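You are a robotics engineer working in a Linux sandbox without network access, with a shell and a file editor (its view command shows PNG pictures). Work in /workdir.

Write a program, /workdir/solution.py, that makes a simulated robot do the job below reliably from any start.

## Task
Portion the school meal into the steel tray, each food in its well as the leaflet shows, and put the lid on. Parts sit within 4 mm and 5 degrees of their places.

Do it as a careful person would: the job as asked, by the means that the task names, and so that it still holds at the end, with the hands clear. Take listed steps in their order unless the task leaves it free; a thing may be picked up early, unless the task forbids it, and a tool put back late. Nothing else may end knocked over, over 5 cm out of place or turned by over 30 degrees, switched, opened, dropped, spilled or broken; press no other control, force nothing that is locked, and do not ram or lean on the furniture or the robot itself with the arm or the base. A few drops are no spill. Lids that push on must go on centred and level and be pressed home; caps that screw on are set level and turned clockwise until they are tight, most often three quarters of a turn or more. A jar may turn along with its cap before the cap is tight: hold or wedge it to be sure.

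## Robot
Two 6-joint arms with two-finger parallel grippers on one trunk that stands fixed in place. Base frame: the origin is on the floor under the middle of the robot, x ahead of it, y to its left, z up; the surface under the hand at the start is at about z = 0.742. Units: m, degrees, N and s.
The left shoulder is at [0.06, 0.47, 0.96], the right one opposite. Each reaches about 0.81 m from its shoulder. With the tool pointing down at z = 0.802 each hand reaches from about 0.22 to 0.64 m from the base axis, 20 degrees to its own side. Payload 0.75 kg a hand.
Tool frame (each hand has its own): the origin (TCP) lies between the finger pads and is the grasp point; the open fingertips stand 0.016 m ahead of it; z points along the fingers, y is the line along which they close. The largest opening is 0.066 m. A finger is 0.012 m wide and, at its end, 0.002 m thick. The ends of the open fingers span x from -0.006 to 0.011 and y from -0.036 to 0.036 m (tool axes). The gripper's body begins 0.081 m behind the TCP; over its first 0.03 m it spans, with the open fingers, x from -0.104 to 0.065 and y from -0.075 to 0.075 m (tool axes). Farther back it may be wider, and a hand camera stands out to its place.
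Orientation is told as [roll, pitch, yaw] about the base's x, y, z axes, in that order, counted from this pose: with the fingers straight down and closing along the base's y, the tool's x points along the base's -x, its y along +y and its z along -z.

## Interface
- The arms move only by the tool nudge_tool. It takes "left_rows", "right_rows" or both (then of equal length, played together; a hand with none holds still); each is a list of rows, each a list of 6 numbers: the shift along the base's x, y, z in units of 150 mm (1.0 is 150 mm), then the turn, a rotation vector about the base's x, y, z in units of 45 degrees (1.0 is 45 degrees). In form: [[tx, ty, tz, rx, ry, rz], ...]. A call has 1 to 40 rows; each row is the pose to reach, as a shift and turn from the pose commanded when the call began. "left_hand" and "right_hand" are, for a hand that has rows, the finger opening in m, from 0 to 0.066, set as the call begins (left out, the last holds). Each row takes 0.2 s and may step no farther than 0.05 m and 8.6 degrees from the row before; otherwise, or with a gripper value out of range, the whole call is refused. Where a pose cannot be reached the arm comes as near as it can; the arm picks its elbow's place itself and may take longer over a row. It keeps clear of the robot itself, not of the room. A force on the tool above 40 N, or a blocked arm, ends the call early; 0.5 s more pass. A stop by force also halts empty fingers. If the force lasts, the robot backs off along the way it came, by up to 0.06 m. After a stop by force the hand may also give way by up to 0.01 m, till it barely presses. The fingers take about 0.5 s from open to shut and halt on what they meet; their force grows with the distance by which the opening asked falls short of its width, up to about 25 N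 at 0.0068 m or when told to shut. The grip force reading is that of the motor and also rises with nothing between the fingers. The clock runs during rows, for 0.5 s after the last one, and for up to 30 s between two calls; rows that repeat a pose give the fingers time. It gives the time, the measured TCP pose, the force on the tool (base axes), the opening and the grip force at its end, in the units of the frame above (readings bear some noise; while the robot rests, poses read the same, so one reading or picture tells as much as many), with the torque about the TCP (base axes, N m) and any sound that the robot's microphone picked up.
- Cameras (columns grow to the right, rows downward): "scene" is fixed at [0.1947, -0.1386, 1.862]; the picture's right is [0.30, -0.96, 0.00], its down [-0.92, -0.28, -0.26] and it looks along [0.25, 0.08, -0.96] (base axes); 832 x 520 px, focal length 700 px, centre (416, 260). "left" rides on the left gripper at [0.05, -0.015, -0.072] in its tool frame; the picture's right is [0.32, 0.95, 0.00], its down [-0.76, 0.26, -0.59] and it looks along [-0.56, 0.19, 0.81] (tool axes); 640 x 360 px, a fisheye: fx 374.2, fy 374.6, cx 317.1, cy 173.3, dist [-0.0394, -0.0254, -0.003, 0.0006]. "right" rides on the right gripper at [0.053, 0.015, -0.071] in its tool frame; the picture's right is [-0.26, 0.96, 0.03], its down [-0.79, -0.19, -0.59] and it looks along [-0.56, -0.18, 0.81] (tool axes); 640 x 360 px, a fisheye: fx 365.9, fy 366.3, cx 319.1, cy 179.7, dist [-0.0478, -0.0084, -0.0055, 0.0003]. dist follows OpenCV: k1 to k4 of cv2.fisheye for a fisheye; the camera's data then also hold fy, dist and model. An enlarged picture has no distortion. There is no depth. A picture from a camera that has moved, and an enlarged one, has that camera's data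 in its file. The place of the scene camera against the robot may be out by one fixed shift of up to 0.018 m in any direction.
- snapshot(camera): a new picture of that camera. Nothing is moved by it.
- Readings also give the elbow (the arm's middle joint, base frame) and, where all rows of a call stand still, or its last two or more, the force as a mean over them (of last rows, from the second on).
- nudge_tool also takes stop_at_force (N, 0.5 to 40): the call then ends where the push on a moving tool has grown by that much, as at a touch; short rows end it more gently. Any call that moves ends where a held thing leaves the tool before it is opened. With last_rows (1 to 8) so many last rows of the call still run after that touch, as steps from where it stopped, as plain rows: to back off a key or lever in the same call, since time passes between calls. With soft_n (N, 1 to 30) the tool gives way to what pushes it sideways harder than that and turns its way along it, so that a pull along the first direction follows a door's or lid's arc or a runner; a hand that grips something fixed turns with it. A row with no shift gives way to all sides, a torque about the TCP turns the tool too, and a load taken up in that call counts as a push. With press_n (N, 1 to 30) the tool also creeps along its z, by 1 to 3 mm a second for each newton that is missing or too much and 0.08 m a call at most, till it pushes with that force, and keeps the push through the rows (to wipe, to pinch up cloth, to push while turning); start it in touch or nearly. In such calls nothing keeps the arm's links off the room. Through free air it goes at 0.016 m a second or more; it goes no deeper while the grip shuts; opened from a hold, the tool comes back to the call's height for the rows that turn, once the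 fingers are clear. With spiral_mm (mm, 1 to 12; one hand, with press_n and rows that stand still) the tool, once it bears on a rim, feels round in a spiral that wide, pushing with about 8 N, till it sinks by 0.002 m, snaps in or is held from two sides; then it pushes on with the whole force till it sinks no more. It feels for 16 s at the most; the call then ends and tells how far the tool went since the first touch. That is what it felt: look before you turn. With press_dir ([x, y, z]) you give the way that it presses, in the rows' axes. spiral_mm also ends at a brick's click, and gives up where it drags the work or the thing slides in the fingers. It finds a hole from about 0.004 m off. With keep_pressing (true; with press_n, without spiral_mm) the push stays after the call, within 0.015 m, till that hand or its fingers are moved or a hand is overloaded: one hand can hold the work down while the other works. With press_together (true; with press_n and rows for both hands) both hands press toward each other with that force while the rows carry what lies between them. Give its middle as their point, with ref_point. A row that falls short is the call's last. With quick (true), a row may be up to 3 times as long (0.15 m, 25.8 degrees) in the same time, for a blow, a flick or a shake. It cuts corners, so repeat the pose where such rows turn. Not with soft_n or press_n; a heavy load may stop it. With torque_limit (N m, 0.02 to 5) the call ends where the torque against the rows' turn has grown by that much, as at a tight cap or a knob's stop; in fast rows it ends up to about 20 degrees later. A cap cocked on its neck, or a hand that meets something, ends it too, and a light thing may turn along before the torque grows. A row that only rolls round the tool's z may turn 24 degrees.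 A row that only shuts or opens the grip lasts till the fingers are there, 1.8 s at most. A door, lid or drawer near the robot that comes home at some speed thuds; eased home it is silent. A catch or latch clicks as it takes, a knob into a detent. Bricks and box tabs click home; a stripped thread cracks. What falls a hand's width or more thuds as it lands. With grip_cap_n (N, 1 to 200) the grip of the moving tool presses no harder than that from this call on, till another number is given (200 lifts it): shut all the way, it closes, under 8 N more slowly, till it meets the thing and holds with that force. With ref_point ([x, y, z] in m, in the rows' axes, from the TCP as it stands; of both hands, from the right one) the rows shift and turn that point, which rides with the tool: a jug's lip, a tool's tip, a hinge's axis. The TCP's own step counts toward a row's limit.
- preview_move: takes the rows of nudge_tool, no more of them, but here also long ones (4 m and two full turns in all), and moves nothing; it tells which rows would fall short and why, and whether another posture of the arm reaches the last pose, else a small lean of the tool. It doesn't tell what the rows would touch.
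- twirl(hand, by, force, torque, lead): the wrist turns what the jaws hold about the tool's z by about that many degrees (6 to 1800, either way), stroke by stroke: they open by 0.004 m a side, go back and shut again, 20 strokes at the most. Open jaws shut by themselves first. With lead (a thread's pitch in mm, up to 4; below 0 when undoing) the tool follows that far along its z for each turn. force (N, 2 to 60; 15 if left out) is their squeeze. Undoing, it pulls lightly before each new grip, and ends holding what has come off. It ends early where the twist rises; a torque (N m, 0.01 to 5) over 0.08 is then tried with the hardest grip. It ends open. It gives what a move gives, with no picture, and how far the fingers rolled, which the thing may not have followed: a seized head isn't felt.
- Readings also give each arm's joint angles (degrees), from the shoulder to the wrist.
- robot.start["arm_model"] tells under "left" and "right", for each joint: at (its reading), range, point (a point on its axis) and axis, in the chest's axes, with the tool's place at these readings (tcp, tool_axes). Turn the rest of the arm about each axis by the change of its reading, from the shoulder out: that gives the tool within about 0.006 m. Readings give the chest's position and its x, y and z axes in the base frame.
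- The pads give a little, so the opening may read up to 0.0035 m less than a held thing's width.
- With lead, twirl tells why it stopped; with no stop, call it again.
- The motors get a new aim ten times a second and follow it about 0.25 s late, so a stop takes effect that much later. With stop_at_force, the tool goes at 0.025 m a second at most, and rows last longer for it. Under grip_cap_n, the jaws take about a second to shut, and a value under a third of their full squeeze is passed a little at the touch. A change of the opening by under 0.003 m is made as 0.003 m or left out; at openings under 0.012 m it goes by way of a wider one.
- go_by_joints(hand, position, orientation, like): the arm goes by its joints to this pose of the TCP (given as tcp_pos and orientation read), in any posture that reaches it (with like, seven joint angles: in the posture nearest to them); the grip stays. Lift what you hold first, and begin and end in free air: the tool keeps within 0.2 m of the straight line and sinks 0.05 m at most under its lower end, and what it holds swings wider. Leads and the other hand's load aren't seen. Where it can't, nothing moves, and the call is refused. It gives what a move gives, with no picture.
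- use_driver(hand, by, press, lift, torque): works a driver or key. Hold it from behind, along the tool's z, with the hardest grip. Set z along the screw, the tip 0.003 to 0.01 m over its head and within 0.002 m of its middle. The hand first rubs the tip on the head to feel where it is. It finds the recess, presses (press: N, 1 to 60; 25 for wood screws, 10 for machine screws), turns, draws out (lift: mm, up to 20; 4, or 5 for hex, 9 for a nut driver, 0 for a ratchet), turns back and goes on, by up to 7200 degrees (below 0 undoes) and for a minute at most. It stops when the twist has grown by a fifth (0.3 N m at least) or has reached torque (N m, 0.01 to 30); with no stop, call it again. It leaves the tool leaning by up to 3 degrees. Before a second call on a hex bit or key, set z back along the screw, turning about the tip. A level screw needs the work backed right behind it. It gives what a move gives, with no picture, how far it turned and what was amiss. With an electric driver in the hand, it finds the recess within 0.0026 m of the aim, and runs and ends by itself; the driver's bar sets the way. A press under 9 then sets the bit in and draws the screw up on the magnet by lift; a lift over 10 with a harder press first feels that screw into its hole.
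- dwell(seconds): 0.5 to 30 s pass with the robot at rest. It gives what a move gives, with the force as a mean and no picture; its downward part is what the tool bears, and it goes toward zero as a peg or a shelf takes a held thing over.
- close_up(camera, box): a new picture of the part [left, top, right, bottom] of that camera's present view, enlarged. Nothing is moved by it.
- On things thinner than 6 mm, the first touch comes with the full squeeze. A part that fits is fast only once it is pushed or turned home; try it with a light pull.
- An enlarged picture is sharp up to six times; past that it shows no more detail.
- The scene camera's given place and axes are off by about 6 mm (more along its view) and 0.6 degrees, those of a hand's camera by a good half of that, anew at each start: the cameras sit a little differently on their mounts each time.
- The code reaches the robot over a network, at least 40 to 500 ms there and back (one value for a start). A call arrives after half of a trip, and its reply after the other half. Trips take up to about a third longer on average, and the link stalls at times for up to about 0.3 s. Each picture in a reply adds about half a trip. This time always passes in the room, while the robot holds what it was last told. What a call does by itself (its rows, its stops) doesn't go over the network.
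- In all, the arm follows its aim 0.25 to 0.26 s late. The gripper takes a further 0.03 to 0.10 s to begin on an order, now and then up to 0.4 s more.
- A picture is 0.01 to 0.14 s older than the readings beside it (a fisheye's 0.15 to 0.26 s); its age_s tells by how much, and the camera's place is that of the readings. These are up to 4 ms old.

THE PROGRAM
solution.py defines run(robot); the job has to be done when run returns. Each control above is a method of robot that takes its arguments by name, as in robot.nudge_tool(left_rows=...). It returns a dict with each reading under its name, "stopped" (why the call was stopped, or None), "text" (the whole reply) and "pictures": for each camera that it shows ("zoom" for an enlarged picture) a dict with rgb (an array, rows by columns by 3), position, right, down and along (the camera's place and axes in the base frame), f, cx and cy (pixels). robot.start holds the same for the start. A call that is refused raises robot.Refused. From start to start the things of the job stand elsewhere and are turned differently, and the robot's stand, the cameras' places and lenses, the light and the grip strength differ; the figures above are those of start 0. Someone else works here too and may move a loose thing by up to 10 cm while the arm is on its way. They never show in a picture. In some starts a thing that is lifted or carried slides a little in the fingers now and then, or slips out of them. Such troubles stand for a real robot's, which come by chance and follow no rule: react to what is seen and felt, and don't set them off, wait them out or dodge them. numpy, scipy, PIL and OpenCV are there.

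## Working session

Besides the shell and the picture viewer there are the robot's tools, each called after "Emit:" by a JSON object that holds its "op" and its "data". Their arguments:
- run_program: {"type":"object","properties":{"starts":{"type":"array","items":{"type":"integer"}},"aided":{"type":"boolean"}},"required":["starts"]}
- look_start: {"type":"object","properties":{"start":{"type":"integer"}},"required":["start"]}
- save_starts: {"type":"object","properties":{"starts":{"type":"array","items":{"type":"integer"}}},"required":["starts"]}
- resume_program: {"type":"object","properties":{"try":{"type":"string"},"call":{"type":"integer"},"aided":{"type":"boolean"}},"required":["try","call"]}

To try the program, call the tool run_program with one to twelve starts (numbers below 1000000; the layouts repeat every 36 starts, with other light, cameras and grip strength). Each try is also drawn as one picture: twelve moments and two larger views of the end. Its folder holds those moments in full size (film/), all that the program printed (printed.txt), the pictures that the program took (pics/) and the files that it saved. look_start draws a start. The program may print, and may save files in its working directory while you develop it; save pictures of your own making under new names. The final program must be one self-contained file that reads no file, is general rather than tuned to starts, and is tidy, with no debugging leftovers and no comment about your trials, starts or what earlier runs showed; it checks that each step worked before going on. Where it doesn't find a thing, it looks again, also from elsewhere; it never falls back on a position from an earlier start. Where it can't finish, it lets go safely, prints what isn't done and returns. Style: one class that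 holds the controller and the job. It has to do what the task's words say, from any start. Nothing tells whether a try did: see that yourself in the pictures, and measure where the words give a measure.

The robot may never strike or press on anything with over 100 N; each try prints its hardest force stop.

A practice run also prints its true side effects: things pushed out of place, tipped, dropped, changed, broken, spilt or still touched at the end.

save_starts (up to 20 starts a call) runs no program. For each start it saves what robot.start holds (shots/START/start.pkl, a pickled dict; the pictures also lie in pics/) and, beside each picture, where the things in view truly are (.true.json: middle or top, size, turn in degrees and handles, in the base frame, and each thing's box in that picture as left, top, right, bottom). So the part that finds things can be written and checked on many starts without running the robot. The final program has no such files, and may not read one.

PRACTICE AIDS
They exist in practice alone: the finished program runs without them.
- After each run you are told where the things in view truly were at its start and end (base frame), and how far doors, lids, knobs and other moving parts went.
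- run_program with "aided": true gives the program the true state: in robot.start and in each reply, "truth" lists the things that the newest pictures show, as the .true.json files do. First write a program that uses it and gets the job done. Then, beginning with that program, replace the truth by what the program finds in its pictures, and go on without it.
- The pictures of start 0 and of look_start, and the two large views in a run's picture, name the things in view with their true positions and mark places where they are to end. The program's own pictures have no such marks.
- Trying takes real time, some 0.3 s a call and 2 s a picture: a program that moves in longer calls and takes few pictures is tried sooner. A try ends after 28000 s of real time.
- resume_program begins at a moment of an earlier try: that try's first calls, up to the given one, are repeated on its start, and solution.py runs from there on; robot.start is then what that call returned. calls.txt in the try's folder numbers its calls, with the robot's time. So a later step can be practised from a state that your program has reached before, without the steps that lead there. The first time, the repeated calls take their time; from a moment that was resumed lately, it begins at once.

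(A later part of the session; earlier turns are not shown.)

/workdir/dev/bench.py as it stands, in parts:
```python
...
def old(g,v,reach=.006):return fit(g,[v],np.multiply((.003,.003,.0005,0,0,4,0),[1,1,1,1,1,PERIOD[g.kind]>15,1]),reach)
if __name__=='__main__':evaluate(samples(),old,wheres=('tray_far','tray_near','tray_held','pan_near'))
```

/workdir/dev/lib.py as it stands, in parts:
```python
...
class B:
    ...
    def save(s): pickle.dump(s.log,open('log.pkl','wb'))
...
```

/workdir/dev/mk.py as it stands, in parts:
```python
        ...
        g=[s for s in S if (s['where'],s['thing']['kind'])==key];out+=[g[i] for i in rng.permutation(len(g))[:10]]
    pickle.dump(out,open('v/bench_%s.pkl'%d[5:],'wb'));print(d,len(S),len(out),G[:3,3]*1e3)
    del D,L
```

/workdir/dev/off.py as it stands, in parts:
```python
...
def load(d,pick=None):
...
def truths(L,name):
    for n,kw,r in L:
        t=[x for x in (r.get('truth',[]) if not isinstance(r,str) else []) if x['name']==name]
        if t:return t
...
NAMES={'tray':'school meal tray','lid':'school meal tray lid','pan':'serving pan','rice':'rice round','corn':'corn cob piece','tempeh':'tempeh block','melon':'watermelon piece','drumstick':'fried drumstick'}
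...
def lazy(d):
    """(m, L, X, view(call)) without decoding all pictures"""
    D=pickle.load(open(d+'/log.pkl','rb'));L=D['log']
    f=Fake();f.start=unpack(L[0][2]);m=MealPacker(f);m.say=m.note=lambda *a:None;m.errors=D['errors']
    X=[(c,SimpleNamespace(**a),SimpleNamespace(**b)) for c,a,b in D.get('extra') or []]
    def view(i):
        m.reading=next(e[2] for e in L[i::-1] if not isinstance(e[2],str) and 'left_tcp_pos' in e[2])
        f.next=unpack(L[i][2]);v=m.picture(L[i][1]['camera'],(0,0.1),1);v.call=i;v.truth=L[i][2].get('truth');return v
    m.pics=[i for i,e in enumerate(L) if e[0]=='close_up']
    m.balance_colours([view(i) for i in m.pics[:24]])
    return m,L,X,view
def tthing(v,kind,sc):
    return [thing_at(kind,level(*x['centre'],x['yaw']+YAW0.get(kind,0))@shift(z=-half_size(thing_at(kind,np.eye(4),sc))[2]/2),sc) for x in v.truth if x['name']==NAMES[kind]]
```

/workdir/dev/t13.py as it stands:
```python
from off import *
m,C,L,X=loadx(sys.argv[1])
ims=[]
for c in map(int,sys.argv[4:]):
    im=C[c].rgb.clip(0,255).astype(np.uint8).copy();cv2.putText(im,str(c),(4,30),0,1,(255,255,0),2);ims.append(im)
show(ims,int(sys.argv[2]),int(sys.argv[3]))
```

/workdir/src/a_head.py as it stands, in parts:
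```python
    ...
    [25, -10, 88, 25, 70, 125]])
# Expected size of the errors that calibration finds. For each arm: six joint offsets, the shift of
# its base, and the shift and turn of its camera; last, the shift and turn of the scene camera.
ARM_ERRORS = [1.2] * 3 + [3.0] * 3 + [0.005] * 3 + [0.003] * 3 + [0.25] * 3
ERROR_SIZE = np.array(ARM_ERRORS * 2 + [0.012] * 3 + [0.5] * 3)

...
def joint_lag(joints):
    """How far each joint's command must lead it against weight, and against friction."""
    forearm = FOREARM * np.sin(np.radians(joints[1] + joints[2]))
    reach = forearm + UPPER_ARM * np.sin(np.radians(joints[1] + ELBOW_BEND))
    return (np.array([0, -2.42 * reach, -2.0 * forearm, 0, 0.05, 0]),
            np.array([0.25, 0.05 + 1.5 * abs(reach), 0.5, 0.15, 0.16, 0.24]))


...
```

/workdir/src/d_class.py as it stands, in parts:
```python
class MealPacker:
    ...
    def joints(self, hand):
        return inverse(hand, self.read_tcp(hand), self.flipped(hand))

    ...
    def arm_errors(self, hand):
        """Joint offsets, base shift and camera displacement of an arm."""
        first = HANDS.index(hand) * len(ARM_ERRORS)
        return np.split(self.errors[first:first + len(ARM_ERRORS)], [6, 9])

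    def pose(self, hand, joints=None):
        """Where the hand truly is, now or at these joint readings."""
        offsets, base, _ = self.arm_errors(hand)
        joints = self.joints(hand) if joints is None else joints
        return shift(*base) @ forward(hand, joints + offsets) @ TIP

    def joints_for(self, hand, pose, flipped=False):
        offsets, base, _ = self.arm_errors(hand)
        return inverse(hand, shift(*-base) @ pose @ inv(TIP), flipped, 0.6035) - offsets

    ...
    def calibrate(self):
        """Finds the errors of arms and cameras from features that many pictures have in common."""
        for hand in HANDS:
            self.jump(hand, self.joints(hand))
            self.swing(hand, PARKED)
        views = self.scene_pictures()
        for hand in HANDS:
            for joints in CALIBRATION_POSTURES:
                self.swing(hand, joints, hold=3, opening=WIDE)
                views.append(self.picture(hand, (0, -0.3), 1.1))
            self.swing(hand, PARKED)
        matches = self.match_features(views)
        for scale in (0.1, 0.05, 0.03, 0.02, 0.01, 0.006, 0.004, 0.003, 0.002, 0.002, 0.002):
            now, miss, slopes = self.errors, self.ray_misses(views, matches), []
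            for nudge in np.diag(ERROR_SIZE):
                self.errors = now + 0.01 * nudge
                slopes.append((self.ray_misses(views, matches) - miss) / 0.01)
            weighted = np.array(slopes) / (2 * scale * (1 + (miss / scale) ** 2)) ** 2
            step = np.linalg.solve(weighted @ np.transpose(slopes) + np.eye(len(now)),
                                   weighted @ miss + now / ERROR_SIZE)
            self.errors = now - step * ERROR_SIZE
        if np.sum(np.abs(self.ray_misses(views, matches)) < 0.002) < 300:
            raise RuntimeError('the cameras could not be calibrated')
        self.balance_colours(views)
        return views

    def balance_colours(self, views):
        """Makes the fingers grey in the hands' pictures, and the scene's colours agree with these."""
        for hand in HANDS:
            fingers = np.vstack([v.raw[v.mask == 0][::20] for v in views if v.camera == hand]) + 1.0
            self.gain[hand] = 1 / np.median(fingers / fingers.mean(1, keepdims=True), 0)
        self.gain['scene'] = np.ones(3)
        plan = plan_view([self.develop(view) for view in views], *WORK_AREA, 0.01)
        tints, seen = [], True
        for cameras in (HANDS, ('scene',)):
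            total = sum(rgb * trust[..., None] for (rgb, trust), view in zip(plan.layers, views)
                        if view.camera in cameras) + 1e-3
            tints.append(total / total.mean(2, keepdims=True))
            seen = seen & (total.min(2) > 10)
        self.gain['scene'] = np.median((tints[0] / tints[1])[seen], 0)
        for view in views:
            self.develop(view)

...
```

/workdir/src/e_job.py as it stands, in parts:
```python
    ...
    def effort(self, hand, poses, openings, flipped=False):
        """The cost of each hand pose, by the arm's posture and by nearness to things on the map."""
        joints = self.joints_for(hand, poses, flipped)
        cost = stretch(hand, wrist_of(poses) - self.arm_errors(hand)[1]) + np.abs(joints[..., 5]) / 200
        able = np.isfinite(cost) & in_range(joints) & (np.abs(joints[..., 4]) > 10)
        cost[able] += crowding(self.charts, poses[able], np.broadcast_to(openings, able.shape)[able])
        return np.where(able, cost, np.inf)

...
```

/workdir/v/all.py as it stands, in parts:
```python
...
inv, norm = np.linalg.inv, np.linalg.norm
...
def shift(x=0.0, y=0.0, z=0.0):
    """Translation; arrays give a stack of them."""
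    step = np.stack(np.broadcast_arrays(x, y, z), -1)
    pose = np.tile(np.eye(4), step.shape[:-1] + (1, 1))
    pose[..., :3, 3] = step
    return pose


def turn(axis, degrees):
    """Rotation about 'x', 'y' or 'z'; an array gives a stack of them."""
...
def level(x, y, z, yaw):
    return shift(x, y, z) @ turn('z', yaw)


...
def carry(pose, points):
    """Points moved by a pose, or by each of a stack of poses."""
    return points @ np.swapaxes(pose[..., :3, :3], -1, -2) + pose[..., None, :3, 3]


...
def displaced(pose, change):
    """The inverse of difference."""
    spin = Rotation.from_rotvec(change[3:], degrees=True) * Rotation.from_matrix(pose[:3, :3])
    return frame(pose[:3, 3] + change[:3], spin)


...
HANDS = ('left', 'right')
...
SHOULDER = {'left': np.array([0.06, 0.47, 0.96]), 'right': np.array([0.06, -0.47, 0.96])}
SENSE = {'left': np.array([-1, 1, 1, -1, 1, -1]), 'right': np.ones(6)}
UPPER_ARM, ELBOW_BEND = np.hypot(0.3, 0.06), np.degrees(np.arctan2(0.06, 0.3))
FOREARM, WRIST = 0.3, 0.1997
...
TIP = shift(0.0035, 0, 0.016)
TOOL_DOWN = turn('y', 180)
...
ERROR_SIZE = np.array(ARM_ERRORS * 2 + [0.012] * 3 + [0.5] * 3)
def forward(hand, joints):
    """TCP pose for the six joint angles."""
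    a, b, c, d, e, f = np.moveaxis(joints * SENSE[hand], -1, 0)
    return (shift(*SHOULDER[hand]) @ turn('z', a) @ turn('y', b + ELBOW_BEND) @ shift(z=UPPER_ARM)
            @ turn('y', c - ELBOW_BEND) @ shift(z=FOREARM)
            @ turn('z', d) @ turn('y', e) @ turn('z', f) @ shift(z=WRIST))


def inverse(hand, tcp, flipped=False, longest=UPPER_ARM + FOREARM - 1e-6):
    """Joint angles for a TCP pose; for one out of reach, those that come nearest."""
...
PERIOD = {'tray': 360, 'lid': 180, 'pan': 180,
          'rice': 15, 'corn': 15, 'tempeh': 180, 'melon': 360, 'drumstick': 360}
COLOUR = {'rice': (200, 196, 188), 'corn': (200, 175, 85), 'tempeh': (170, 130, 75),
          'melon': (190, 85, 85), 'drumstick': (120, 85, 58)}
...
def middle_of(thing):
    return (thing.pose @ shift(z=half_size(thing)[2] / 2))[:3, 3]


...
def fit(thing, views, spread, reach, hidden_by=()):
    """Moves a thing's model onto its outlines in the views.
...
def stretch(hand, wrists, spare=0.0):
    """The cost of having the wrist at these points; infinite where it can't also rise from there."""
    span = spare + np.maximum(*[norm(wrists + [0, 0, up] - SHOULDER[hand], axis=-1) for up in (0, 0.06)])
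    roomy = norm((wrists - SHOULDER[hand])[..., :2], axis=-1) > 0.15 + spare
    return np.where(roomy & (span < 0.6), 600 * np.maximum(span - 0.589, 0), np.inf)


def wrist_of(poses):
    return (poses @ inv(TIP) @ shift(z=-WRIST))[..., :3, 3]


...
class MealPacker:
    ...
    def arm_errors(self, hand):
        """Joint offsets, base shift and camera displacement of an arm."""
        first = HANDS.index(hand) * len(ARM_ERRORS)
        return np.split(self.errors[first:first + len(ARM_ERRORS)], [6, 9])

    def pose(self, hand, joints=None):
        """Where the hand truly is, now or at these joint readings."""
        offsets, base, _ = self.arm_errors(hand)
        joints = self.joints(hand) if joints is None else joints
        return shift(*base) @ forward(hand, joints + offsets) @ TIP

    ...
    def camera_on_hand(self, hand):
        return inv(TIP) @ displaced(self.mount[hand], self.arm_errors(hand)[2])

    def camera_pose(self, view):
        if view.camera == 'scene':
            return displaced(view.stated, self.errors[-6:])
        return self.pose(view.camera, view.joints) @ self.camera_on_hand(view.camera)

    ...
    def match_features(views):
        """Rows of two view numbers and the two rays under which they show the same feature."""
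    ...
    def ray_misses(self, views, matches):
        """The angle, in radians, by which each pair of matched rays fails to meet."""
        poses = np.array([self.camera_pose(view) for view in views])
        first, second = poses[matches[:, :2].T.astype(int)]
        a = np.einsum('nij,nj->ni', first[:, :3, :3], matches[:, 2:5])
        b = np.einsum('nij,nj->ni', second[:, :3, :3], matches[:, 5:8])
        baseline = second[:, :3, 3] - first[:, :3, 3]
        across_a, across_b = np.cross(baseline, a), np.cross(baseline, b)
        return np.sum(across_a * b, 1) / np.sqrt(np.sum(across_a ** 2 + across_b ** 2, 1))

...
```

```bash
cd /workdir/dev && cat > t28.py <<'E'
from off import *
def tri(m,V,M):
    P=np.array([m.camera_pose(v) for v in V]);A,B=P[M[:,:2].T.astype(int)]
    a=np.einsum('nij,nj->ni',A[:,:3,:3],M[:,2:5]);b=np.einsum('nij,nj->ni',B[:,:3,:3],M[:,5:8]);n=np.cross(a,b)
    t=np.sum(np.cross(B[:,:3,3]-A[:,:3,3],b)*n,1)/np.sum(n*n,1);return A[:,:3,3]+a*t[:,None],t
def solve(m,V,M,scales=(.01,.006,.004,.003,.002,.002,.002)):
    for scale in scales:
        now,miss,slopes=m.errors,m.ray_misses(V,M),[]
        for nudge in np.diag(ERROR_SIZE):
            m.errors=now+.01*nudge;slopes.append((m.ray_misses(V,M)-miss)/.01)
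        w=np.array(slopes)/(2*scale*(1+(miss/scale)**2))**2;H=w@np.transpose(slopes)+np.eye(len(now))
        m.errors=now-np.linalg.solve(H,w@miss+now/ERROR_SIZE)*ERROR_SIZE
    return H
def probe(m):
    p=[m.pose(h,inverse(h,level(x,y,.77,0)@TOOL_DOWN))[:3,3]-[x,y,.754] for h,x,y in[('left',.35,.2),('left',.5,.1),('right',.45,-.1),('right',.3,-.3)]]
    return (np.array(p)-p[2])[[0,1,3]].ravel()*1e3
if __name__=='__main__':
  for d in sys.argv[1:]:
    m,L,X,view=lazy(d);V=[view(i) for i in m.pics[:24]];M=m.match_features(V);miss=m.ray_misses(V,M);ok=np.abs(miss)<.002
    P,t=tri(m,V,M);print(d,len(M),ok.sum(),'rms',miss[ok].std()*1e3,'range hist',np.histogram(t[ok],[0,.4,.6,.9,1.5,3,99])[0])
    print(' L',m.errors[:15]*np.repeat([1,1e3,1],[6,6,3]));print(' R',m.errors[15:30]*np.repeat([1,1e3,1],[6,6,3]));print(' probe',probe(m))
    H=solve(m,V,M,(.002,)*6);print(' more ',probe(m));H=solve(m,V,M,(.001,)*8);print(' .001 ',probe(m))
    e=m.errors;J=[]
    for n in np.diag(ERROR_SIZE):m.errors=e+.01*n;J.append(probe(m))
    m.errors=e;J=(np.array(J)-probe(m))/.01;print(' sd   ',np.sqrt(np.diag(J.T@inv(H)@J)))
E
python t28.py runs/022_start11 runs/022_start15 runs/022_start4
```

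```text
runs/022_start11 14320 7399 rms 0.8056753702022647 range hist [ 120 3312 2157 1404  136  263]
 L [-0.94  0.79  0.21  2.95 -2.09  2.23 -0.32  0.94  9.56 -4.54 -0.44  5.37 -0.19 -0.23 -0.  ]
 R [ 1.32  0.03 -0.33 -3.6  -0.64  1.57  0.35 -1.03 -6.6   1.63  3.66 -0.65 -0.01  0.15 -0.01]
 probe [-1.42 -4.55  8.72 -1.23 -4.98  6.11  1.13 -0.32 -0.72]
 more  [-1.32 -4.52  8.88 -1.18 -4.99  6.17  1.04 -0.27 -0.81]
 .001  [-1.12 -4.37  8.83 -1.03 -4.85  6.02  0.98 -0.27 -0.89]
 sd    [1.57 0.68 0.37 1.06 0.45 0.34 1.06 0.79 0.15]
runs/022_start15 16056 8425 rms 0.7580355725977291 range hist [  66 1105 5091 1662  166  318]
 L [-0.16  0.19  0.2   0.78 -1.42 -4.12 -1.04  1.12  5.05 -3.73 -1.74  0.13  0.05  0.01  0.04]
 R [ 1.12 -0.12  0.04 -3.22 -0.79  0.46  0.35 -1.77 -5.63 -2.42 -0.32 -2.83 -0.1   0.26 -0.  ]
 probe [-2.22 -1.75  7.57 -1.99 -2.22  6.68  0.15 -0.48 -0.57]
 more  [-2.26 -2.3   7.87 -2.03 -2.63  6.77  0.09 -0.46 -0.65]
 .001  [-2.19 -2.56  8.27 -1.99 -2.74  6.88  0.13 -0.59 -0.94]
 sd    [1.6  0.78 0.41 1.08 0.55 0.38 1.07 0.8  0.15]
runs/022_start4 12244 6617 rms 0.7761911735027077 range hist [ 392 3594  872 1533   64  154]
 L [-1.1   0.31  0.29  2.75  0.88 -0.3   1.    2.09 -0.25 -1.36 -2.77  1.2   0.04  0.    0.02]
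 R [-0.22  0.31  0.73  1.29 -0.89  3.04 -0.14 -0.11  1.66  1.22 -0.75  1.39  0.15  0.34  0.03]
 probe [-0.14  6.48  1.39  0.45  6.31  0.1  -0.66 -1.25  2.77]
 more  [-0.12  6.48  1.39  0.47  6.3   0.1  -0.67 -1.24  2.78]
 .001  [-0.14  6.36  1.33  0.5   6.27  0.03 -0.68 -1.23  2.81]
 sd    [1.65 0.68 0.36 1.12 0.45 0.33 1.07 0.81 0.14]
```

```bash
cd /workdir/dev && cat > t29.py <<'E'
from t28 import *
for d in sys.argv[1:]:
    m,L,X,view=lazy(d);V=[view(i) for i in m.pics[:24]];M=m.match_features(V);miss=m.ray_misses(V,M)*1e3
    cam=np.array([v.camera[0] for v in V]);k=np.char.add(cam[M[:,0].astype(int)],cam[M[:,1].astype(int)]);P,t=tri(m,V,M)
    for key in np.unique(k):
        s=(k==key);near=s&(np.abs(miss)<2)&(np.abs(P[:,2]-.742)<.012)
        print(key,np.histogram(miss[s],[-30,-12,-6,-3,-1,1,3,6,12,30])[0],'table z',near.sum(),np.median(P[near,2]).round(4) if near.any() else '')
    c,_,tray=[x for x in X if x[1].kind=='tray'][0]
    for cams in 'l','r':
        t=tray
        for _ in range(2):t=fit(t,[v for v in V if v.camera[0] in cams],(.004,.004,.006,0,0,1,0),.008)
        print(cams,t.pose[:3,3]*1e3,round(t.match,2),round(t.seen,1))
E
python t29.py runs/022_start11 runs/022_start15 runs/022_start4
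```

```text
ll [  53   57   90  349 1339  323   89   47   49] table z 45 0.7449
lr [  74   43   72  346 1769  368   81  121  100] table z 28 0.7475
rr [  54   36   75  338 1584  342   66   62   47] table z 63 0.7474
sl [ 25   8  17  55 409  39  10  15  11] table z 15 0.7495
sr [ 21  15  11  61 652  52   9  15  32] table z 25 0.7493
l [ 424.23 -131.55  745.83] 0.72 7.7
r [ 424.78 -131.46  739.85] 0.76 8.1
ll [  56   56   90  262 1400  259   71   48   52] table z 66 0.747
lr [  82   44   59  329 2131  309   81   48  106] table z 37 0.7476
rr [  67   44   88  341 2060  309   86   60   65] table z 41 0.7495
sl [ 32  19  21  61 494  78  16  11  28] table z 17 0.7498
sr [ 33  19  20  83 719  68  15  13  34] table z 12 0.7478
l [ 581.05 -147.73  743.51] 0.62 8.4
r [ 581.06 -148.82  739.65] 0.62 8.5
ll [ 37  39  82 229 842 186  51  42  32] table z 61 0.7493
lr [  51   35   51  267 1282  249   59   29   47] table z 7 0.746
rr [  66   45   98  303 1808  320   78   43   58] table z 32 0.7484
sl [ 22  12  22  60 342  49  10  17  31] table z 4 0.7449
sr [ 25  23  16  83 969  72  26  12  44] table z 15 0.7465
l [ 496.48 -199.98  738.53] 0.75 7.5
r [ 494.98 -200.1   740.95] 0.76 7.8
```

```bash
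cd /workdir/dev && cat > t30.py <<'E'
from t28 import *
for d in sys.argv[1:]:
    m,L,X,view=lazy(d);V=[view(i) for i in m.pics[:24]];M=m.match_features(V);M=M[np.abs(m.ray_misses(V,M))<.015]
    cam=np.array(['lrs'.index(v.camera[0]) for v in V]);N=len(ERROR_SIZE);e0=m.errors
    def res(x):
        m.errors=x[:N];p=x[N:].reshape(3,-1);W=M.copy()
        for k in(0,1):
            q=p[cam[M[:,k].astype(int)]];r=M[:,2+3*k:5+3*k];u=r[:,:2]/r[:,2:]
            u=u*(1+q[:,:1]+q[:,1:2]*[1,-1]+q[:,4:5]*(u**2).sum(1,keepdims=True))+q[:,2:4];r=np.c_[u,np.ones(len(u))];W[:,2+3*k:5+3*k]=r/norm(r,axis=1,keepdims=True)
        return m.ray_misses(V,W)
    print(d)
    for sz in([1e-7]*5,[.01]+[1e-7]*4,[.01]*5):
        S=np.r_[ERROR_SIZE,sz*3];x=np.r_[e0,np.zeros(15)]
        for scale in(.004,.003,.002,.002,.002,.0015,.0015,.0015):
            miss=res(x);J=np.array([(res(x+.01*n)-miss)/.01 for n in np.diag(S)]);w=J/(2*scale*(1+(miss/scale)**2))**2
            x=x-np.linalg.solve(w@J.T+np.eye(len(x)),w@miss+x/S)*S
        miss=res(x);print(' med %.3f'%(np.median(np.abs(miss))*1e3),probe(m),x[N:].reshape(3,5).T.ravel()[:15 if sz[1]>.001 else 3]*100)
    print(' L',m.errors[:15]*np.repeat([1,1e3,1],[6,6,3]));print(' R',m.errors[15:30]*np.repeat([1,1e3,1],[6,6,3]))
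E
python t30.py runs/022_start11 runs/022_start15 runs/022_start4
```

```text
runs/022_start11
 med 0.679 [-1.28 -4.46  8.91 -1.16 -4.93  6.16  1.03 -0.28 -0.85] [-0.  0. -0.]
 med 0.678 [-1.36 -4.55  8.9  -1.21 -4.97  6.16  1.1  -0.33 -0.86] [-0.18 -0.02 -0.75]
 med 0.658 [-1.34 -4.57  9.08 -1.31 -5.06  6.26  0.93 -0.2  -0.87] [-0.35 -0.02 -0.8  -0.01  0.03  0.04 -0.11 -0.09  0.63 -0.08 -0.25 -0.03 -0.11  0.06 -0.12]
 L [-0.89  0.87  0.17  2.94 -2.1   2.24  0.16  1.06  9.27 -3.6  -0.41  3.55 -0.21 -0.25 -0.01]
 R [ 1.26 -0.01 -0.32 -3.59 -0.64  1.55  0.16 -0.85 -8.02  1.42  3.73 -1.08 -0.01  0.05 -0.01]
runs/022_start15
 med 0.549 [-2.26 -2.33  8.01 -2.04 -2.63  6.83  0.11 -0.51 -0.76] [-0.  0. -0.]
 med 0.546 [-2.27 -2.44  8.04 -2.05 -2.73  6.87  0.08 -0.49 -0.75] [-0.06  0.02 -0.41]
 med 0.544 [-2.06 -2.88  7.94 -1.79 -3.07  6.75 -0.02 -0.37 -0.7 ] [-0.03 -0.11 -0.15  0.02  0.05 -0.09 -0.07 -0.21  0.25 -0.05 -0.01  0.08  0.1  -0.17 -0.01]
 L [-0.24  0.32  0.14  0.77 -1.41 -4.11 -1.01 -0.08  5.68 -3.64 -1.67  0.06  0.02 -0.03  0.04]
 R [ 1.07 -0.16  0.05 -3.22 -0.79  0.38  0.17 -1.1  -6.33 -1.92  0.16 -3.46 -0.15  0.25 -0.  ]
runs/022_start4
 med 0.594 [-0.11  6.42  1.37  0.5   6.27  0.07 -0.68 -1.23  2.79] [ 0.  0. -0.]
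 med 0.595 [-0.15  6.42  1.38  0.46  6.27  0.1  -0.72 -1.22  2.77] [ 0.04  0.22 -0.3 ]
 med 0.580 [-0.19  6.06  1.36  0.4   6.02  0.05 -0.69 -1.17  2.93] [-0.14  0.11 -0.24  0.01 -0.02 -0.13 -0.17 -0.08  0.24 -0.12 -0.23  0.26 -0.09 -0.01 -0.09]
 L [-1.13  0.34  0.26  2.76  0.87 -0.28  0.83  1.55 -0.47 -1.   -2.49  0.32 -0.01 -0.02  0.02]
 R [-0.24  0.35  0.71  1.3  -0.88  3.02 -0.02 -0.03  1.76  0.73 -0.82  1.06  0.13  0.27  0.03]
```

```bash
cd /workdir/dev && cat > t31.py <<'E'
from t28 import *
from scipy.sparse import coo_matrix
from scipy.sparse.csgraph import connected_components
def tracks(M):
    obs,idx=np.unique(np.r_[M[:,[0,2,3,4]],M[:,[1,5,6,7]]],axis=0,return_inverse=True);idx=idx.reshape(2,-1)
    return obs,connected_components(coo_matrix((np.ones(len(M)),idx),(len(obs),)*2),directed=False)[1]
def point(o,d):
    A=np.eye(3)-d[:,:,None]*d[:,None];H=A.sum(0);p=np.linalg.solve(H+1e-9*np.eye(3),np.einsum('nij,nj->i',A,o));return p,np.linalg.eigvalsh(H)[0],norm(np.einsum('nij,nj->ni',A,p-o),axis=1).max()
if __name__=='__main__':
  for d in sys.argv[1:]:
    m,L,X,view=lazy(d);V=[view(i) for i in m.pics[:24]];M=m.match_features(V);M=M[np.abs(m.ray_misses(V,M))<.003]
    obs,lab=tracks(M);P=np.array([v.pose for v in V])[obs[:,0].astype(int)];o=P[:,:3,3];dd=np.einsum('nij,nj->ni',P[:,:3,:3],obs[:,1:]);cam=np.array([v.camera[0] for v in V])[obs[:,0].astype(int)];R=[]
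    for k in np.unique(lab):
        a,b=(lab==k)&(cam=='l'),(lab==k)&(cam=='r')
        if a.sum()>1 and b.sum()>1:
            (p,w,e),(q,w2,e2)=point(o[a],dd[a]),point(o[b],dd[b])
            if min(w,w2)>.03 and max(e,e2)<.002:R.append(np.r_[q,(p-q)*1e3])
    R=np.array(R);print(d,len(R));key=np.round(R[:,:3]/[.3,.3,.3]).astype(int)
    for k in np.unique(key,axis=0):
        s=(key==k).all(1)
        if s.sum()>2:print(s.sum(),np.median(R[s],0))
E
python t31.py runs/022_start11 runs/022_start15 runs/022_start4; python t13.py runs/022_start11 5 240 10 12 14 16 18 20 22 24 26 28
```

```text
runs/022_start11 79
6 [ 0.73 -0.21  0.8  -1.3   0.6   0.79]
25 [ 0.73 -0.01  0.8  -1.87  0.12  1.42]
11 [ 0.71  0.3   0.79 -0.36 -1.97  1.11]
12 [ 0.76 -0.22  0.86 -0.01  0.42  0.58]
23 [ 0.77  0.    0.87  0.1  -0.4   0.13]
runs/022_start15 92
12 [ 0.94 -0.19  0.87 -1.47  0.61  1.04]
62 [ 0.88  0.03  0.86 -0.56 -0.09  0.29]
13 [ 0.83  0.32  0.83  0.41 -0.74 -0.48]
runs/022_start4 66
3 [ 0.34  0.23  0.76  0.08  0.   -1.72]
3 [ 0.71 -0.2   0.81 -0.39  3.6   0.26]
43 [ 0.68  0.03  0.86 -0.27 -0.26  0.07]
14 [ 0.76  0.01  0.99 -1.12 -0.39  0.46]
```

View /workdir/v/a.png

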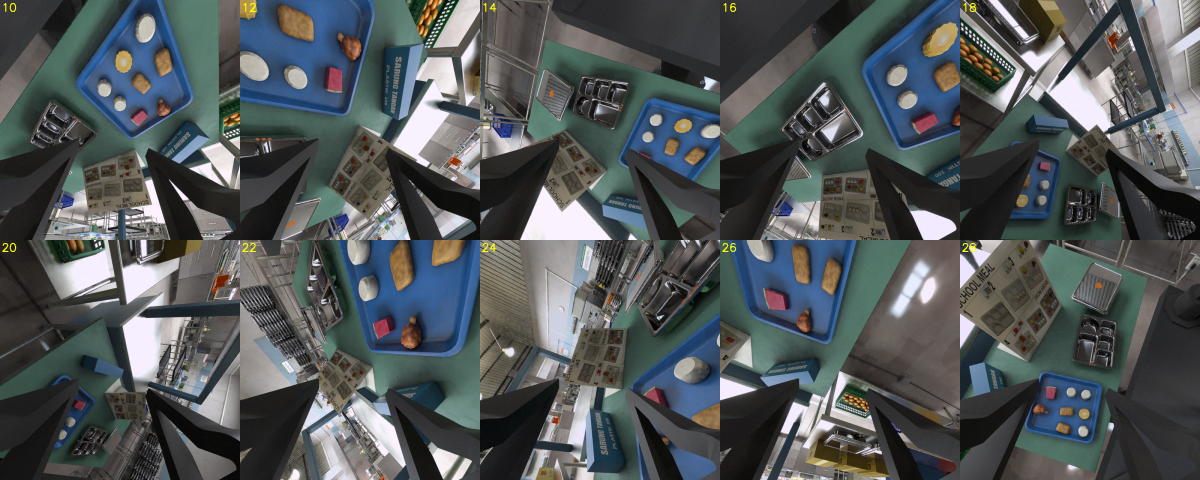

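```bash
cd /workdir/dev && cat > t32.py <<'E'
from t28 import *
for d in sys.argv[1:]:
    m,L,X,view=lazy(d);V=[view(i) for i in m.pics[:24]];c,_,tray=[x for x in X if x[1].kind=='tray'][0];print(d)
    w=SimpleNamespace(truth=L[0][2]['truth'])
    for kind in ('rice','melon','tempeh','tray','lid'):
        for t in tthing(w,kind,tray.scale)[:2]:
            o=[]
            for cams in 'l','r':
                s=t;U=[v for v in V if v.camera[0] in cams]
                for r in(.012,.006,.004):s=fit(s,U,(.005,.005,.005,0,0,2*(PERIOD[kind]>15),.02),r)
                o+=[(middle_of(s)-middle_of(t))*1e3,'%.3f %.2f %.0f'%(s.scale/t.scale,s.match,s.seen)]
            print(' ',kind.ljust(6),t.pose[:2,3],*o)
E
python t32.py runs/022_start11 runs/022_start15
```

```text
runs/022_start11
  rice   [0.3  0.31] [ 2.93 -1.03  6.85] 1.004 0.86 3 [ 2.19  2.49 -5.17] 1.016 0.77 7
  rice   [0.36 0.15] [ 3.07 -0.62  4.63] 1.013 0.82 7 [ 3.17  0.78 -4.64] 1.017 0.81 8
  melon  [0.52 0.21] [ 1.98 -1.07  2.02] 1.007 0.98 8 [ 3.   -0.09 -2.93] 1.014 0.99 7
  tempeh [0.39 0.34] [ 2.43 -1.32  4.1 ] 1.005 0.99 4 [ 2.89  1.31 -4.64] 1.016 0.94 8
  tempeh [0.41 0.26] [ 1.78 -1.12  3.26] 1.007 0.97 7 [ 2.6   1.5  -5.63] 1.029 0.92 8
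  tray   [ 0.42 -0.13] [2.58 0.8  2.18] 0.988 0.76 8 [ 3.89 -1.43 -5.28] 1.001 0.76 8
  lid    [ 0.53 -0.44] [2.01 0.   1.11] 0.993 0.73 6 [ 5.13 -2.15 -5.92] 1.001 0.76 5
runs/022_start15
  rice   [0.53 0.2 ] [ 2.06 -0.39  2.57] 1.021 0.92 8 [ 2.23 -0.88 -1.02] 1.012 0.73 7
  rice   [0.39 0.18] [2.02 0.19 2.34] 1.024 0.78 9 [ 2.34 -0.12 -2.16] 1.014 0.72 7
  melon  [0.53 0.32] [ 1.97 -0.4   1.77] 1.010 0.94 7 [ 1.48 -2.38  0.46] 1.018 0.94 7
  tempeh [0.45 0.31] [2.32 0.09 2.58] 1.013 0.98 7 [ 3.09  0.05 -1.67] 1.016 0.86 6
  tempeh [0.47 0.25] [1.64 0.01 2.43] 1.012 0.97 9 [ 2.54  1.17 -3.37] 1.028 0.92 6
  tray   [ 0.58 -0.15] [ 2.91 -0.51 -0.15] 0.999 0.62 8 [ 3.86 -1.47 -4.83] 1.006 0.62 8
  lid    [ 0.57 -0.43] [ 0.91 -1.38  1.41] 1.001 0.52 7 [ 4.38 -2.9  -5.89] 1.005 0.59 5
```

```bash
cd /workdir/dev && cat > t33.py <<'E'
from t28 import *
def grav(h,q):
    def U(q):
        T=forward(h,q);b=np.radians(q[1]+ELBOW_BEND);el=UPPER_ARM*np.cos(b);w=(T@shift(z=-WRIST))[2,3]-.96
        return 9.8*(1.2*el/2+1.0*(el+w)/2+.8*((T@shift(-.01,0,-.12))[2,3]-.96))
    return np.array([-(U(q+.01*e)-U(q))/np.radians(.01) for e in np.eye(6)])
for d in sys.argv[1:]:
    m,L,X,view=lazy(d);V=[view(i) for i in m.pics[:24]];M=m.match_features(V);M=M[np.abs(m.ray_misses(V,M))<.04][::2]
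    N=len(ERROR_SIZE);e0=m.errors;H=[v for v in V if v.camera!='scene'];print(d);pose0=m.camera_pose
    for v in H:v.q0=v.joints;v.g=grav(v.camera,v.q0);v.k=HANDS.index(v.camera)
    for v in V:v.pre=v.post=np.eye(4)
    m.camera_pose=lambda v:v.pre@pose0(v)@v.post
    for mode,sz in[('none',[]),('comp',[.2]*12),('back',[.3]*12),('gain',[.01]*12),('tilt',[.5]*4),('free',([.003]*3+[.4]*3)*20)]:
        def res(x):
            m.errors=x[:N];p=x[N:]
            for i,v in enumerate(H):
                v.joints=v.q0+(p[6*v.k:6*v.k+6]*{'comp':v.g,'back':np.tanh(v.g/.03),'gain':v.q0-[20,20,80,0,80,0]}[mode] if len(p)==12 else 0)
                v.pre=shift(*SHOULDER[v.camera])@turn('x',p[2*v.k])@turn('y',p[2*v.k+1])@shift(*-SHOULDER[v.camera]) if mode=='tilt' else np.eye(4)
                v.post=displaced(np.eye(4),p[6*i:6*i+6]) if mode=='free' else np.eye(4)
            return m.ray_misses(V,M)
        S=np.r_[ERROR_SIZE,sz];x=np.r_[e0,np.zeros(len(sz))]
        for scale in(.02,.01,.006,.004,.003,.002,.002,.002):
            miss=res(x);J=np.array([(res(x+.01*n)-miss)/.01 for n in np.diag(S)]);w=J/(.002*(1+(miss/scale)**2))**2
            x=x-np.linalg.solve(w@J.T+np.eye(len(x)),w@miss+x/S)*S
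        miss=res(x);print(' ',mode,'med %.3f'%(np.median(np.abs(miss))*1e3),(np.abs(miss)<.002).sum(),'q',x[[1,2,16,17]],'dz %.1f'%((x[8]-x[23])*1e3),x[N:] if mode!='free' else x[N:].reshape(-1,6).std(0)*[1e3,1e3,1e3,1,1,1])
E
time python t33.py runs/022_start11 runs/022_start15
```

```text
runs/022_start11
  none med 0.757 3659 q [ 0.81  0.24 -0.02 -0.32] dz 17.4 []
  comp med 0.763 3671 q [ 0.88  0.17 -0.12 -0.24] dz 10.9 [ 0.   -0.01 -0.01 -0.2  -0.27 -0.04  0.    0.02  0.03  0.31  0.32  0.04]
  back med 0.762 3656 q [ 0.71  0.26 -0.   -0.3 ] dz 16.2 [ 0.    0.04  0.02 -0.01 -0.03  0.01  0.   -0.   -0.02  0.03  0.03 -0.  ]
  gain med 0.742 3675 q [ 0.61  0.4   0.1  -0.44] dz 16.7 [ 0.  0. -0. -0. -0. -0. -0.  0.  0.  0.  0.  0.]
  tilt med 0.713 3731 q [ 0.88  0.19 -0.12 -0.28] dz 3.8 [ 0.11 -0.88 -0.11  0.37]
  free med 0.614 3780 q [ 0.4   0.03  0.46 -0.33] dz 0.1 [0.76 0.97 0.61 0.11 0.14 0.13]
runs/022_start15
  none med 0.633 4220 q [ 0.2   0.2  -0.11  0.02] dz 10.9 []
  comp med 0.605 4239 q [ 0.27  0.14 -0.47  0.2 ] dz 9.0 [ 0.   -0.    0.   -0.09 -0.09  0.04  0.    0.02  0.04  0.18  0.24 -0.19]
  back med 0.608 4229 q [ 0.17  0.21 -0.01 -0.04] dz 9.9 [ 0.    0.01  0.01 -0.02 -0.02  0.01  0.   -0.   -0.    0.02  0.03 -0.06]
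  gain med 0.603 4235 q [ 0.12  0.28  0.01 -0.12] dz 10.4 [-0. -0. -0. -0. -0.  0. -0.  0.  0. -0.  0.  0.]
  tilt med 0.580 4258 q [ 0.3   0.16 -0.26  0.07] dz 2.9 [ 0.15 -0.48 -0.21  0.2 ]
  free med 0.523 4269 q [ 0.25 -0.1   0.03  0.11] dz 2.3 [0.6  0.62 0.37 0.07 0.08 0.08]
real	0m36.099s
user	0m50.754s
sys	0m1.415s
```

```bash
cd /workdir/dev
cat > t34.py <<'E'
from t28 import *
def valid(d,m,L,X,view):
    f=d+'/valid.pkl'
    if os.path.exists(f):return pickle.load(open(f,'rb'))
    sc=pickle.load(open('v/bench_%s.pkl'%d[5:],'rb'))[0]['thing']['scale'];R=[]
    for i in m.pics[24:260]:
        if L[i][1]['camera']=='scene':continue
        v=view(i)
        for kind in list(COLOUR)+['tray']:
            for t in tthing(v,kind,sc):
                if norm(middle_of(t)-v.pose[:3,3])>(.2 if kind!='tray' else .45) or (kind!='tray' and t.pose[1,3]<-.02 and t.pose[2,3]<.79):continue
                s=t
                for r in(.012,.006,.004):s=fit(s,[v],(.005,.005,.005,0,0,2*(PERIOD[kind]>15),0),r)
                if s.match>(.75 if kind!='tray' else .6) and s.seen>.65:R.append((v.camera,v.joints,carry(inv(v.pose),middle_of(s)[None])[0],middle_of(t),kind))
    pickle.dump(R,open(f,'wb'));return R
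def fwd(h,q,g):
    a,b,c,d,e,f=q*SENSE[h];X=lambda i:turn('x',g[i]);Y=lambda i:turn('y',g[i]);Z=lambda i:turn('z',g[i])
    return shift(*SHOULDER[h])@X(0)@Y(1)@turn('z',a)@X(2)@turn('y',b+ELBOW_BEND)@shift(z=UPPER_ARM+g[9]/200)@X(3)@Z(4)@turn('y',c-ELBOW_BEND)@shift(z=FOREARM+g[10]/200)@X(5)@Y(6)@turn('z',d)@X(7)@turn('y',e)@X(8)@turn('z',f)@shift(z=WRIST)
for d in sys.argv[1:]:
    m,L,X,view=lazy(d);R=valid(d,m,L,X,view);V=[view(i) for i in m.pics[:24]];M=m.match_features(V);M=M[np.abs(m.ray_misses(V,M))<.04]
    N=len(ERROR_SIZE);e0=m.errors;print(d,Counter(r[0] for r in R))
    m.pose=lambda h,j:shift(*m.arm_errors(h)[1])@fwd(h,j+m.arm_errors(h)[0],m.geo[HANDS.index(h)])@TIP
    for mode,sz in[('none',[1e-6]*11),('tilt',[.6]*2+[1e-6]*9),('all',[.6]*11)]:
        def res(x):m.errors=x[:N];m.geo=x[N:].reshape(2,-1);return m.ray_misses(V,M)
        S=np.r_[ERROR_SIZE,sz*2];x=np.r_[e0,np.zeros(22)]
        for scale in(.02,.01,.006,.004,.003,.002,.002,.002):
            miss=res(x);J=np.array([(res(x+.01*n)-miss)/.01 for n in np.diag(S)]);w=J/(.003*(1+(miss/scale)**2))**2
            x=x-np.linalg.solve(w@J.T+np.eye(len(x)),w@miss+x/S)*S
        miss=res(x);print(' ',mode,'med %.3f'%(np.median(np.abs(miss))*1e3),'base',x[6:9]*1e3,x[21:24]*1e3,m.geo[:,:2].ravel() if mode=='tilt' else '\n'+str(m.geo) if mode=='all' else '')
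        E=np.array([carry(m.pose(h,j)@m.camera_on_hand(h),p[None])[0]-t for h,j,p,t,k in R])*1e3
        for key in sorted({(r[0],r[4]=='tray',r[3][1]>0) for r in R}):
            s=np.array([(r[0],r[4]=='tray',r[3][1]>0)==key for r in R])
            if s.sum()>2:print('     ',*key,s.sum(),np.median(E[s],0).round(1),E[s].std(0).round(1))
E
time python t34.py runs/022_start11 runs/022_start15 runs/022_start4
```

```text
runs/022_start11 Counter({'right': 57, 'left': 19})
  none med 0.744 base [-0.3   1.01  9.99] [ 0.41 -0.97 -6.9 ] 
      left False False 4 [ 2.4 -1.4  0.3] [0.2 0.1 0.7]
      left False True 10 [ 2.5 -0.7  4.3] [0.8 0.6 1.9]
      left True False 5 [ 3.2 -0.1  1. ] [0.5 0.5 0.4]
      right False False 18 [ 2.1 -0.7 -5.8] [1.  0.6 1.3]
      right False True 4 [ 1.9 -1.7 -3.3] [1.1 1.9 0.7]
      right True False 35 [ 3.9 -1.  -5.3] [0.4 0.4 0.3]
  tilt med 0.692 base [-1.46 -0.25  2.92] [ 0.68 -0.04 -0.44] [ 0.08 -0.76 -0.14  0.46]
      left False False 4 [ 3.4 -2.3 -3.8] [0.3 0.1 0.5]
      left False True 10 [ 3.9 -1.6  0.4] [0.8 0.6 1.1]
      left True False 5 [ 4.5 -1.1 -2.5] [0.5 0.5 0.4]
      right False False 18 [ 2.6 -1.  -2.1] [0.8 0.7 1.3]
      right False True 4 [ 2.6 -1.9  0.3] [1.1 1.9 0.7]
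      right True False 35 [ 3.7 -1.5 -2. ] [0.4 0.4 0.2]
  all med 0.647 base [-2.   -0.07  3.03] [ 1.19 -0.14 -0.48] 
[[ 0.08 -0.75 -0.01 -0.03 -0.   -0.03  0.01  0.08  0.03  0.05  0.13]
 [-0.18  0.43 -0.04 -0.01  0.07 -0.09 -0.05  0.01  0.1  -0.08 -0.  ]]
      left False False 4 [ 2.9 -3.8 -4.4] [0.3 0.1 0.5]
      left False True 10 [ 4.  -2.4 -0.6] [1.  0.5 1. ]
      left True False 5 [ 4.1 -2.  -2.9] [0.6 0.5 0.4]
      right False False 18 [ 3.4 -2.4 -2. ] [0.6 0.6 1.3]
      right False True 4 [ 3.8 -3.2  0.4] [1.1 1.9 0.8]
      right True False 35 [ 4.2 -2.8 -1.8] [0.6 0.5 0.2]
runs/022_start15 Counter({'right': 45, 'left': 28})
  none med 0.624 base [-1.22  0.93  5.25] [ 0.35 -1.78 -5.91] 
      left False True 28 [ 1.8 -0.7  2.5] [1.3 0.8 2.1]
      right False False 9 [ 2.9 -3.8 -4.8] [0.5 0.5 0.7]
      right False True 9 [ 2.  -2.6 -2.6] [0.9 0.6 1.4]
      right True False 27 [ 3.  -1.9 -3.9] [1.  0.9 1.2]
  tilt med 0.581 base [-1.13 -0.85  1.19] [ 0.61  0.32 -1.44] [ 0.14 -0.41 -0.2   0.28]
      left False True 28 [ 3.4 -1.3 -0.2] [1.3 0.9 2.2]
      right False False 9 [ 3.7 -3.1 -2.8] [0.4 0.5 0.6]
      right False True 9 [ 2.7 -1.7 -0.6] [0.9 0.5 1.3]
      right True False 27 [ 3.2 -1.3 -2. ] [1.  1.  1.2]
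  all med 0.545 base [-1.58 -0.25  1.26] [ 1.06 -0.16 -1.64] 
[[ 0.11 -0.41  0.    0.04 -0.05 -0.02  0.    0.14  0.03  0.11  0.14]
 [-0.24  0.27 -0.06  0.02  0.08 -0.   -0.09  0.04  0.14  0.06  0.  ]]
      left False True 28 [ 3.1 -2.2 -0.8] [1.3 0.9 2.2]
      right False False 9 [ 4.1 -3.9 -2.3] [0.6 0.4 0.6]
      right False True 9 [ 4.  -2.9 -0.7] [1.  0.6 1.2]
      right True False 27 [ 3.8 -2.3 -1.6] [0.9 1.2 1.2]
runs/022_start4 Counter({'right': 74, 'left': 41})
  none med 0.664 base [ 1.19  2.25 -0.24] [-0.25  0.05  1.68] 
      left False True 41 [-3.6  1.2 -4.5] [1.3 1.  1.2]
      right False False 30 [-3.1  3.3 -5.4] [1.1 0.7 0.6]
      right False True 17 [-3.8  2.4 -3.9] [0.5 1.3 1.4]
      right True False 27 [-3.   2.1 -5.9] [0.4 0.3 0.2]
  tilt med 0.654 base [ 1.36  2.82 -0.64] [-0.21 -1.01  1.77] [-0.28 -0.07 -0.05 -0.31]
      left False True 41 [-3.4  0.6 -3.2] [1.2 1.  1.2]
      right False False 30 [-2.7  2.5 -3.7] [1.3 0.6 0.7]
      right False True 17 [-3.2  1.4 -3.3] [0.5 1.3 1.4]
      right True False 27 [-2.2  1.2 -4. ] [0.4 0.3 0.2]
  all med 0.619 base [ 1.31  2.47 -0.9 ] [-0.09 -0.6   2.18] 
[[-0.19 -0.08 -0.01 -0.05 -0.01  0.08  0.05  0.   -0.1  -0.09 -0.02]
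 [-0.1  -0.27  0.   -0.03  0.11  0.01 -0.07 -0.14  0.18 -0.05 -0.11]]
      left False True 41 [-3.8  0.7 -3.4] [1.2 1.  1.2]
      right False False 30 [-3.1  2.5 -3.4] [0.9 0.6 0.7]
      right False True 17 [-3.4  0.8 -3. ] [0.6 1.2 1.4]
      right True False 27 [-2.5  1.  -4.1] [0.4 0.3 0.2]
real	1m20.220s
user	2m17.325s
sys	0m1.218s
```

```bash
cd /workdir && cp -r src v/src_c4 && python - <<'E'
import re
def sub(f,a,b,n=1):
    s=open(f).read();assert s.count(a)>=1,(f,a);open(f,'w').write(s.replace(a,b) if n==0 else s.replace(a,b,n))
sub('src/a_head.py',"""# Expected size of the errors that calibration finds. For each arm: six joint offsets, the shift of
# its base, and the shift and turn of its camera; last, the shift and turn of the scene camera.
ARM_ERRORS = [1.2] * 3 + [3.0] * 3 + [0.005] * 3 + [0.003] * 3 + [0.25] * 3
ERROR_SIZE = np.array(ARM_ERRORS * 2 + [0.012] * 3 + [0.5] * 3)""","""# Expected size of the errors that calibration finds. For each arm: six joint offsets, and the shift
# and turn of its base and of its camera; last, the shift and turn of the scene camera.
ERROR_SIZE = np.repeat([1.2, 3.0, 0.002, 0.6, 0.003, 0.25] * 2 + [0.012, 0.5], 3)""")
sub('src/a_head.py',"np.array([0.25, 0.05 + 1.5 * abs(reach), 0.5, 0.15, 0.16, 0.24])","np.array([0.28, 0.05 + 1.45 * abs(reach), 0.42, 0.1, 0.1, 0.26])")
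sub('src/d_class.py','''        """Joint offsets, base shift and camera displacement of an arm."""
        first = HANDS.index(hand) * len(ARM_ERRORS)
        return np.split(self.errors[first:first + len(ARM_ERRORS)], [6, 9])''','''        """An arm's joint offsets, the move that sets its base right, and its camera's displacement."""
        offsets, base, camera = self.errors[:-6].reshape(2, 3, 6)[HANDS.index(hand)]
        return offsets, displaced(shift(*SHOULDER[hand]), base) @ shift(*-SHOULDER[hand]), camera''')
sub('src/d_class.py',"return shift(*base) @ forward(","return base @ forward(")
sub('src/d_class.py',"shift(*-base) @ pose @ inv(TIP)","inv(base) @ pose @ inv(TIP)")
sub('src/e_job.py',"cost = stretch(hand, wrist_of(poses) - self.arm_errors(hand)[1]) + np.abs(joints[..., 5]) / 200","cost = stretch(hand, wrist_of(inv(self.arm_errors(hand)[1]) @ poses)) + np.abs(joints[..., 5]) / 200")
s=open('src/d_class.py').read()
a=s.index("        matches = self.match_features(views)\n");b=s.index("    def balance_colours")
s=s[:a]+'''        self.solve_errors(views)
        self.balance_colours(views)
        return views

    def solve_errors(self, views):
        matches = self.match_features(views)
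        for scale in (0.1, 0.05, 0.03, 0.02, 0.01, 0.006, 0.004, 0.003, 0.002, 0.002, 0.002):
            now, miss, slopes = self.errors, self.ray_misses(views, matches), []
            for nudge in np.diag(ERROR_SIZE):
                self.errors = now + 0.01 * nudge
                slopes.append((self.ray_misses(views, matches) - miss) / 0.01)
            weighted = np.array(slopes) / ((0.002 + scale / 2) * (1 + (miss / scale) ** 2)) ** 2
            step = np.linalg.solve(weighted @ np.transpose(slopes) + np.eye(len(now)),
                                   weighted @ miss + now / ERROR_SIZE)
            self.errors = now - step * ERROR_SIZE
        if np.sum(np.abs(self.ray_misses(views, matches)) < 0.002) < 300:
            raise RuntimeError('the cameras could not be calibrated')

'''+s[b:]
open('src/d_class.py','w').write(s)
sub('dev/off.py',"    m.balance_colours([view(i) for i in m.pics[:24]])\n    return m,L,X,view","""    if len(m.errors)!=len(ERROR_SIZE):
        m.errors=0*ERROR_SIZE
        if not os.path.exists(d+'/err.npy'):m.solve_errors([view(i) for i in m.pics[:24]]);np.save(d+'/err.npy',m.errors)
        m.errors=np.load(d+'/err.npy')
    m.balance_colours([view(i) for i in m.pics[:24]])
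    return m,L,X,view""")
E
cat > dev/sub.py <<'E'
def sub(f,a,b):
    f='/workdir/'+f;s=open(f).read();assert s.count(a)==1,(f,s.count(a),a);open(f,'w').write(s.replace(a,b))
def cut(f,a,b,new):
    """replace from a up to (not including) b"""
    f='/workdir/'+f;s=open(f).read();assert s.count(a)==1,(f,s.count(a),a);i=s.index(a);j=s.index(b,i+1) if b else len(s);open(f,'w').write(s[:i]+new+s[j:])
E
cd dev; cat > t35.py <<'E'
"""calibration quality on dataset 016: foods/tray from left-only vs right-only views"""
from off import *
for d in sys.argv[1:]:
    m,L,X,view=lazy(d);V=[view(i) for i in m.pics[:34]];w=SimpleNamespace(truth=L[0][2]['truth']);T=truths(L,NAMES['tray'])[0];sc=(T['size'][0]+T['size'][1])/493;o=[]
    for kind in ('melon','tray','lid'):
        for t in tthing(w,kind,sc)[:1]:
            r=[]
            for cams in 'l','r':
                s=t;U=[v for v in V if v.camera[0] in cams]
                for k in(.012,.005):s=fit(s,U,(.005,.005,.005,0,0,2,.02),k)
                r.append(s)
            o+=[kind,((middle_of(r[1])-middle_of(t))*1e3).round(1),((middle_of(r[0])-middle_of(r[1]))*1e3).round(1),'%.3f'%(r[1].scale/sc)]
    print(d[14:],*o,flush=True)
E
ls -d ../runs/016_start* | sed 's/^...//' > /tmp/l; wc -l /tmp/l; (head -6 /tmp/l | OMP_NUM_THREADS=1 xargs python t35.py > /tmp/o1 2>&1 & tail -6 /tmp/l | OMP_NUM_THREADS=1 xargs python t35.py > /tmp/o2 2>&1; wait); cat /tmp/o1 /tmp/o2 | sed 's/  */ /g; s/\[ /[/g'
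```

```text
12 /tmp/l
43 melon [4.2 -15.8 3.4] [-8.6 38.2 2.6] 12.399 tray [0.8 -2.5 3. ] [11.7 -3.6 -6. ] -0.060 lid [11.5 1.9 2. ] [-17.9 -1.8 1.1] -12.548
47 melon [-12.5 -15.7 8.1] [-8. 25. 4.6] 17.525 tray [7.2 0.1 -2.8] [-7.2 8.7 20. ] 1.626 lid [-10.3 10.5 3.5] [10.8 -10.1 0.9] -2.119
51 melon [-21.2 -22.9 11.3] [4.7 30.7 -2.2] 27.301 tray [-3.2 7.3 -15.4] [-8.8 24.7 25.3] 9.607 lid [-15.7 4.8 5.7] [9.3 -1.1 0.5] 3.865
52 melon [-19.6 -7.4 11.7] [1.2 25.2 -0.3] 6.497 tray [-3.7 10.5 3.7] [1.7 -2.6 14.9] 10.610 lid [-15.3 12.3 9. ] [6.1 1.2 -0.4] 3.737
53 melon [-0.7 -18.3 10.5] [-3.6 38.1 -1.8] 6.241 tray [2.5 5.3 -10.8] [-2.6 2.6 16.1] 18.709 lid [-1.2 -1.7 2.6] [-8.3 13.2 4.8] 6.235
58 melon [-6. -19.1 11.7] [5.1 23.2 -4.8] 4.072 tray [2.8 -3. -15.2] [-10.7 17.1 35.1] 0.423 lid [-12.7 -8.7 6.9] [11.9 18.1 0.6] -0.866
61 melon [-5.6 -11.9 1. ] [-0.2 34.4 6. ] 43.211 tray [-0.6 -1.7 0.3] [11.7 -9.6 -1.2] 0.943 lid [12.9 9.8 2.9] [-18.1 -9.7 3. ] 1.000
62 melon [-12.3 -16.2 5.7] [-5.4 25.7 0.4] 42.356 tray [0.9 0. -4.9] [11.1 -16. -9.5] 0.757 lid [7.4 11. 2.1] [-0.8 -2.3 -0.6] -3.191
65 melon [0.2 -9.6 6.9] [1.6 1.5 -0.8] 0.501 tray [-0.6 1.3 15.1] [4.5 -13.6 -17. ] -1.108 lid [-12.9 -3.9 4.2] [12.7 13.7 0.2] -3.265
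68 melon [-11.4 -15.1 11.7] [-3.3 35.9 0.2] 6.020 tray [2.6 10.4 -1.9] [1.7 -20.5 -8.8] 4.873 lid [-7. 17.9 9.5] [1.5 0.9 -1.1] 2.016
74 melon [-16.6 -21. 10.8] [-1.3 10.2 1.1] 22.980 tray [-3.3 -8.4 2.4] [-0.7 19.4 11.5] 4.262 lid [-1.9 1.9 1.9] [7.8 4.7 7.8] -7.586
86 melon [-1.4 -26.4 11.4] [-0.2 26.7 -10.4] 5.281 tray [-6.3 19.4 5.6] [12.1 -17.4 -2.1] 6.190 lid [-17.2 4. 6.8] [10.6 13.5 0.5] -9.005
```

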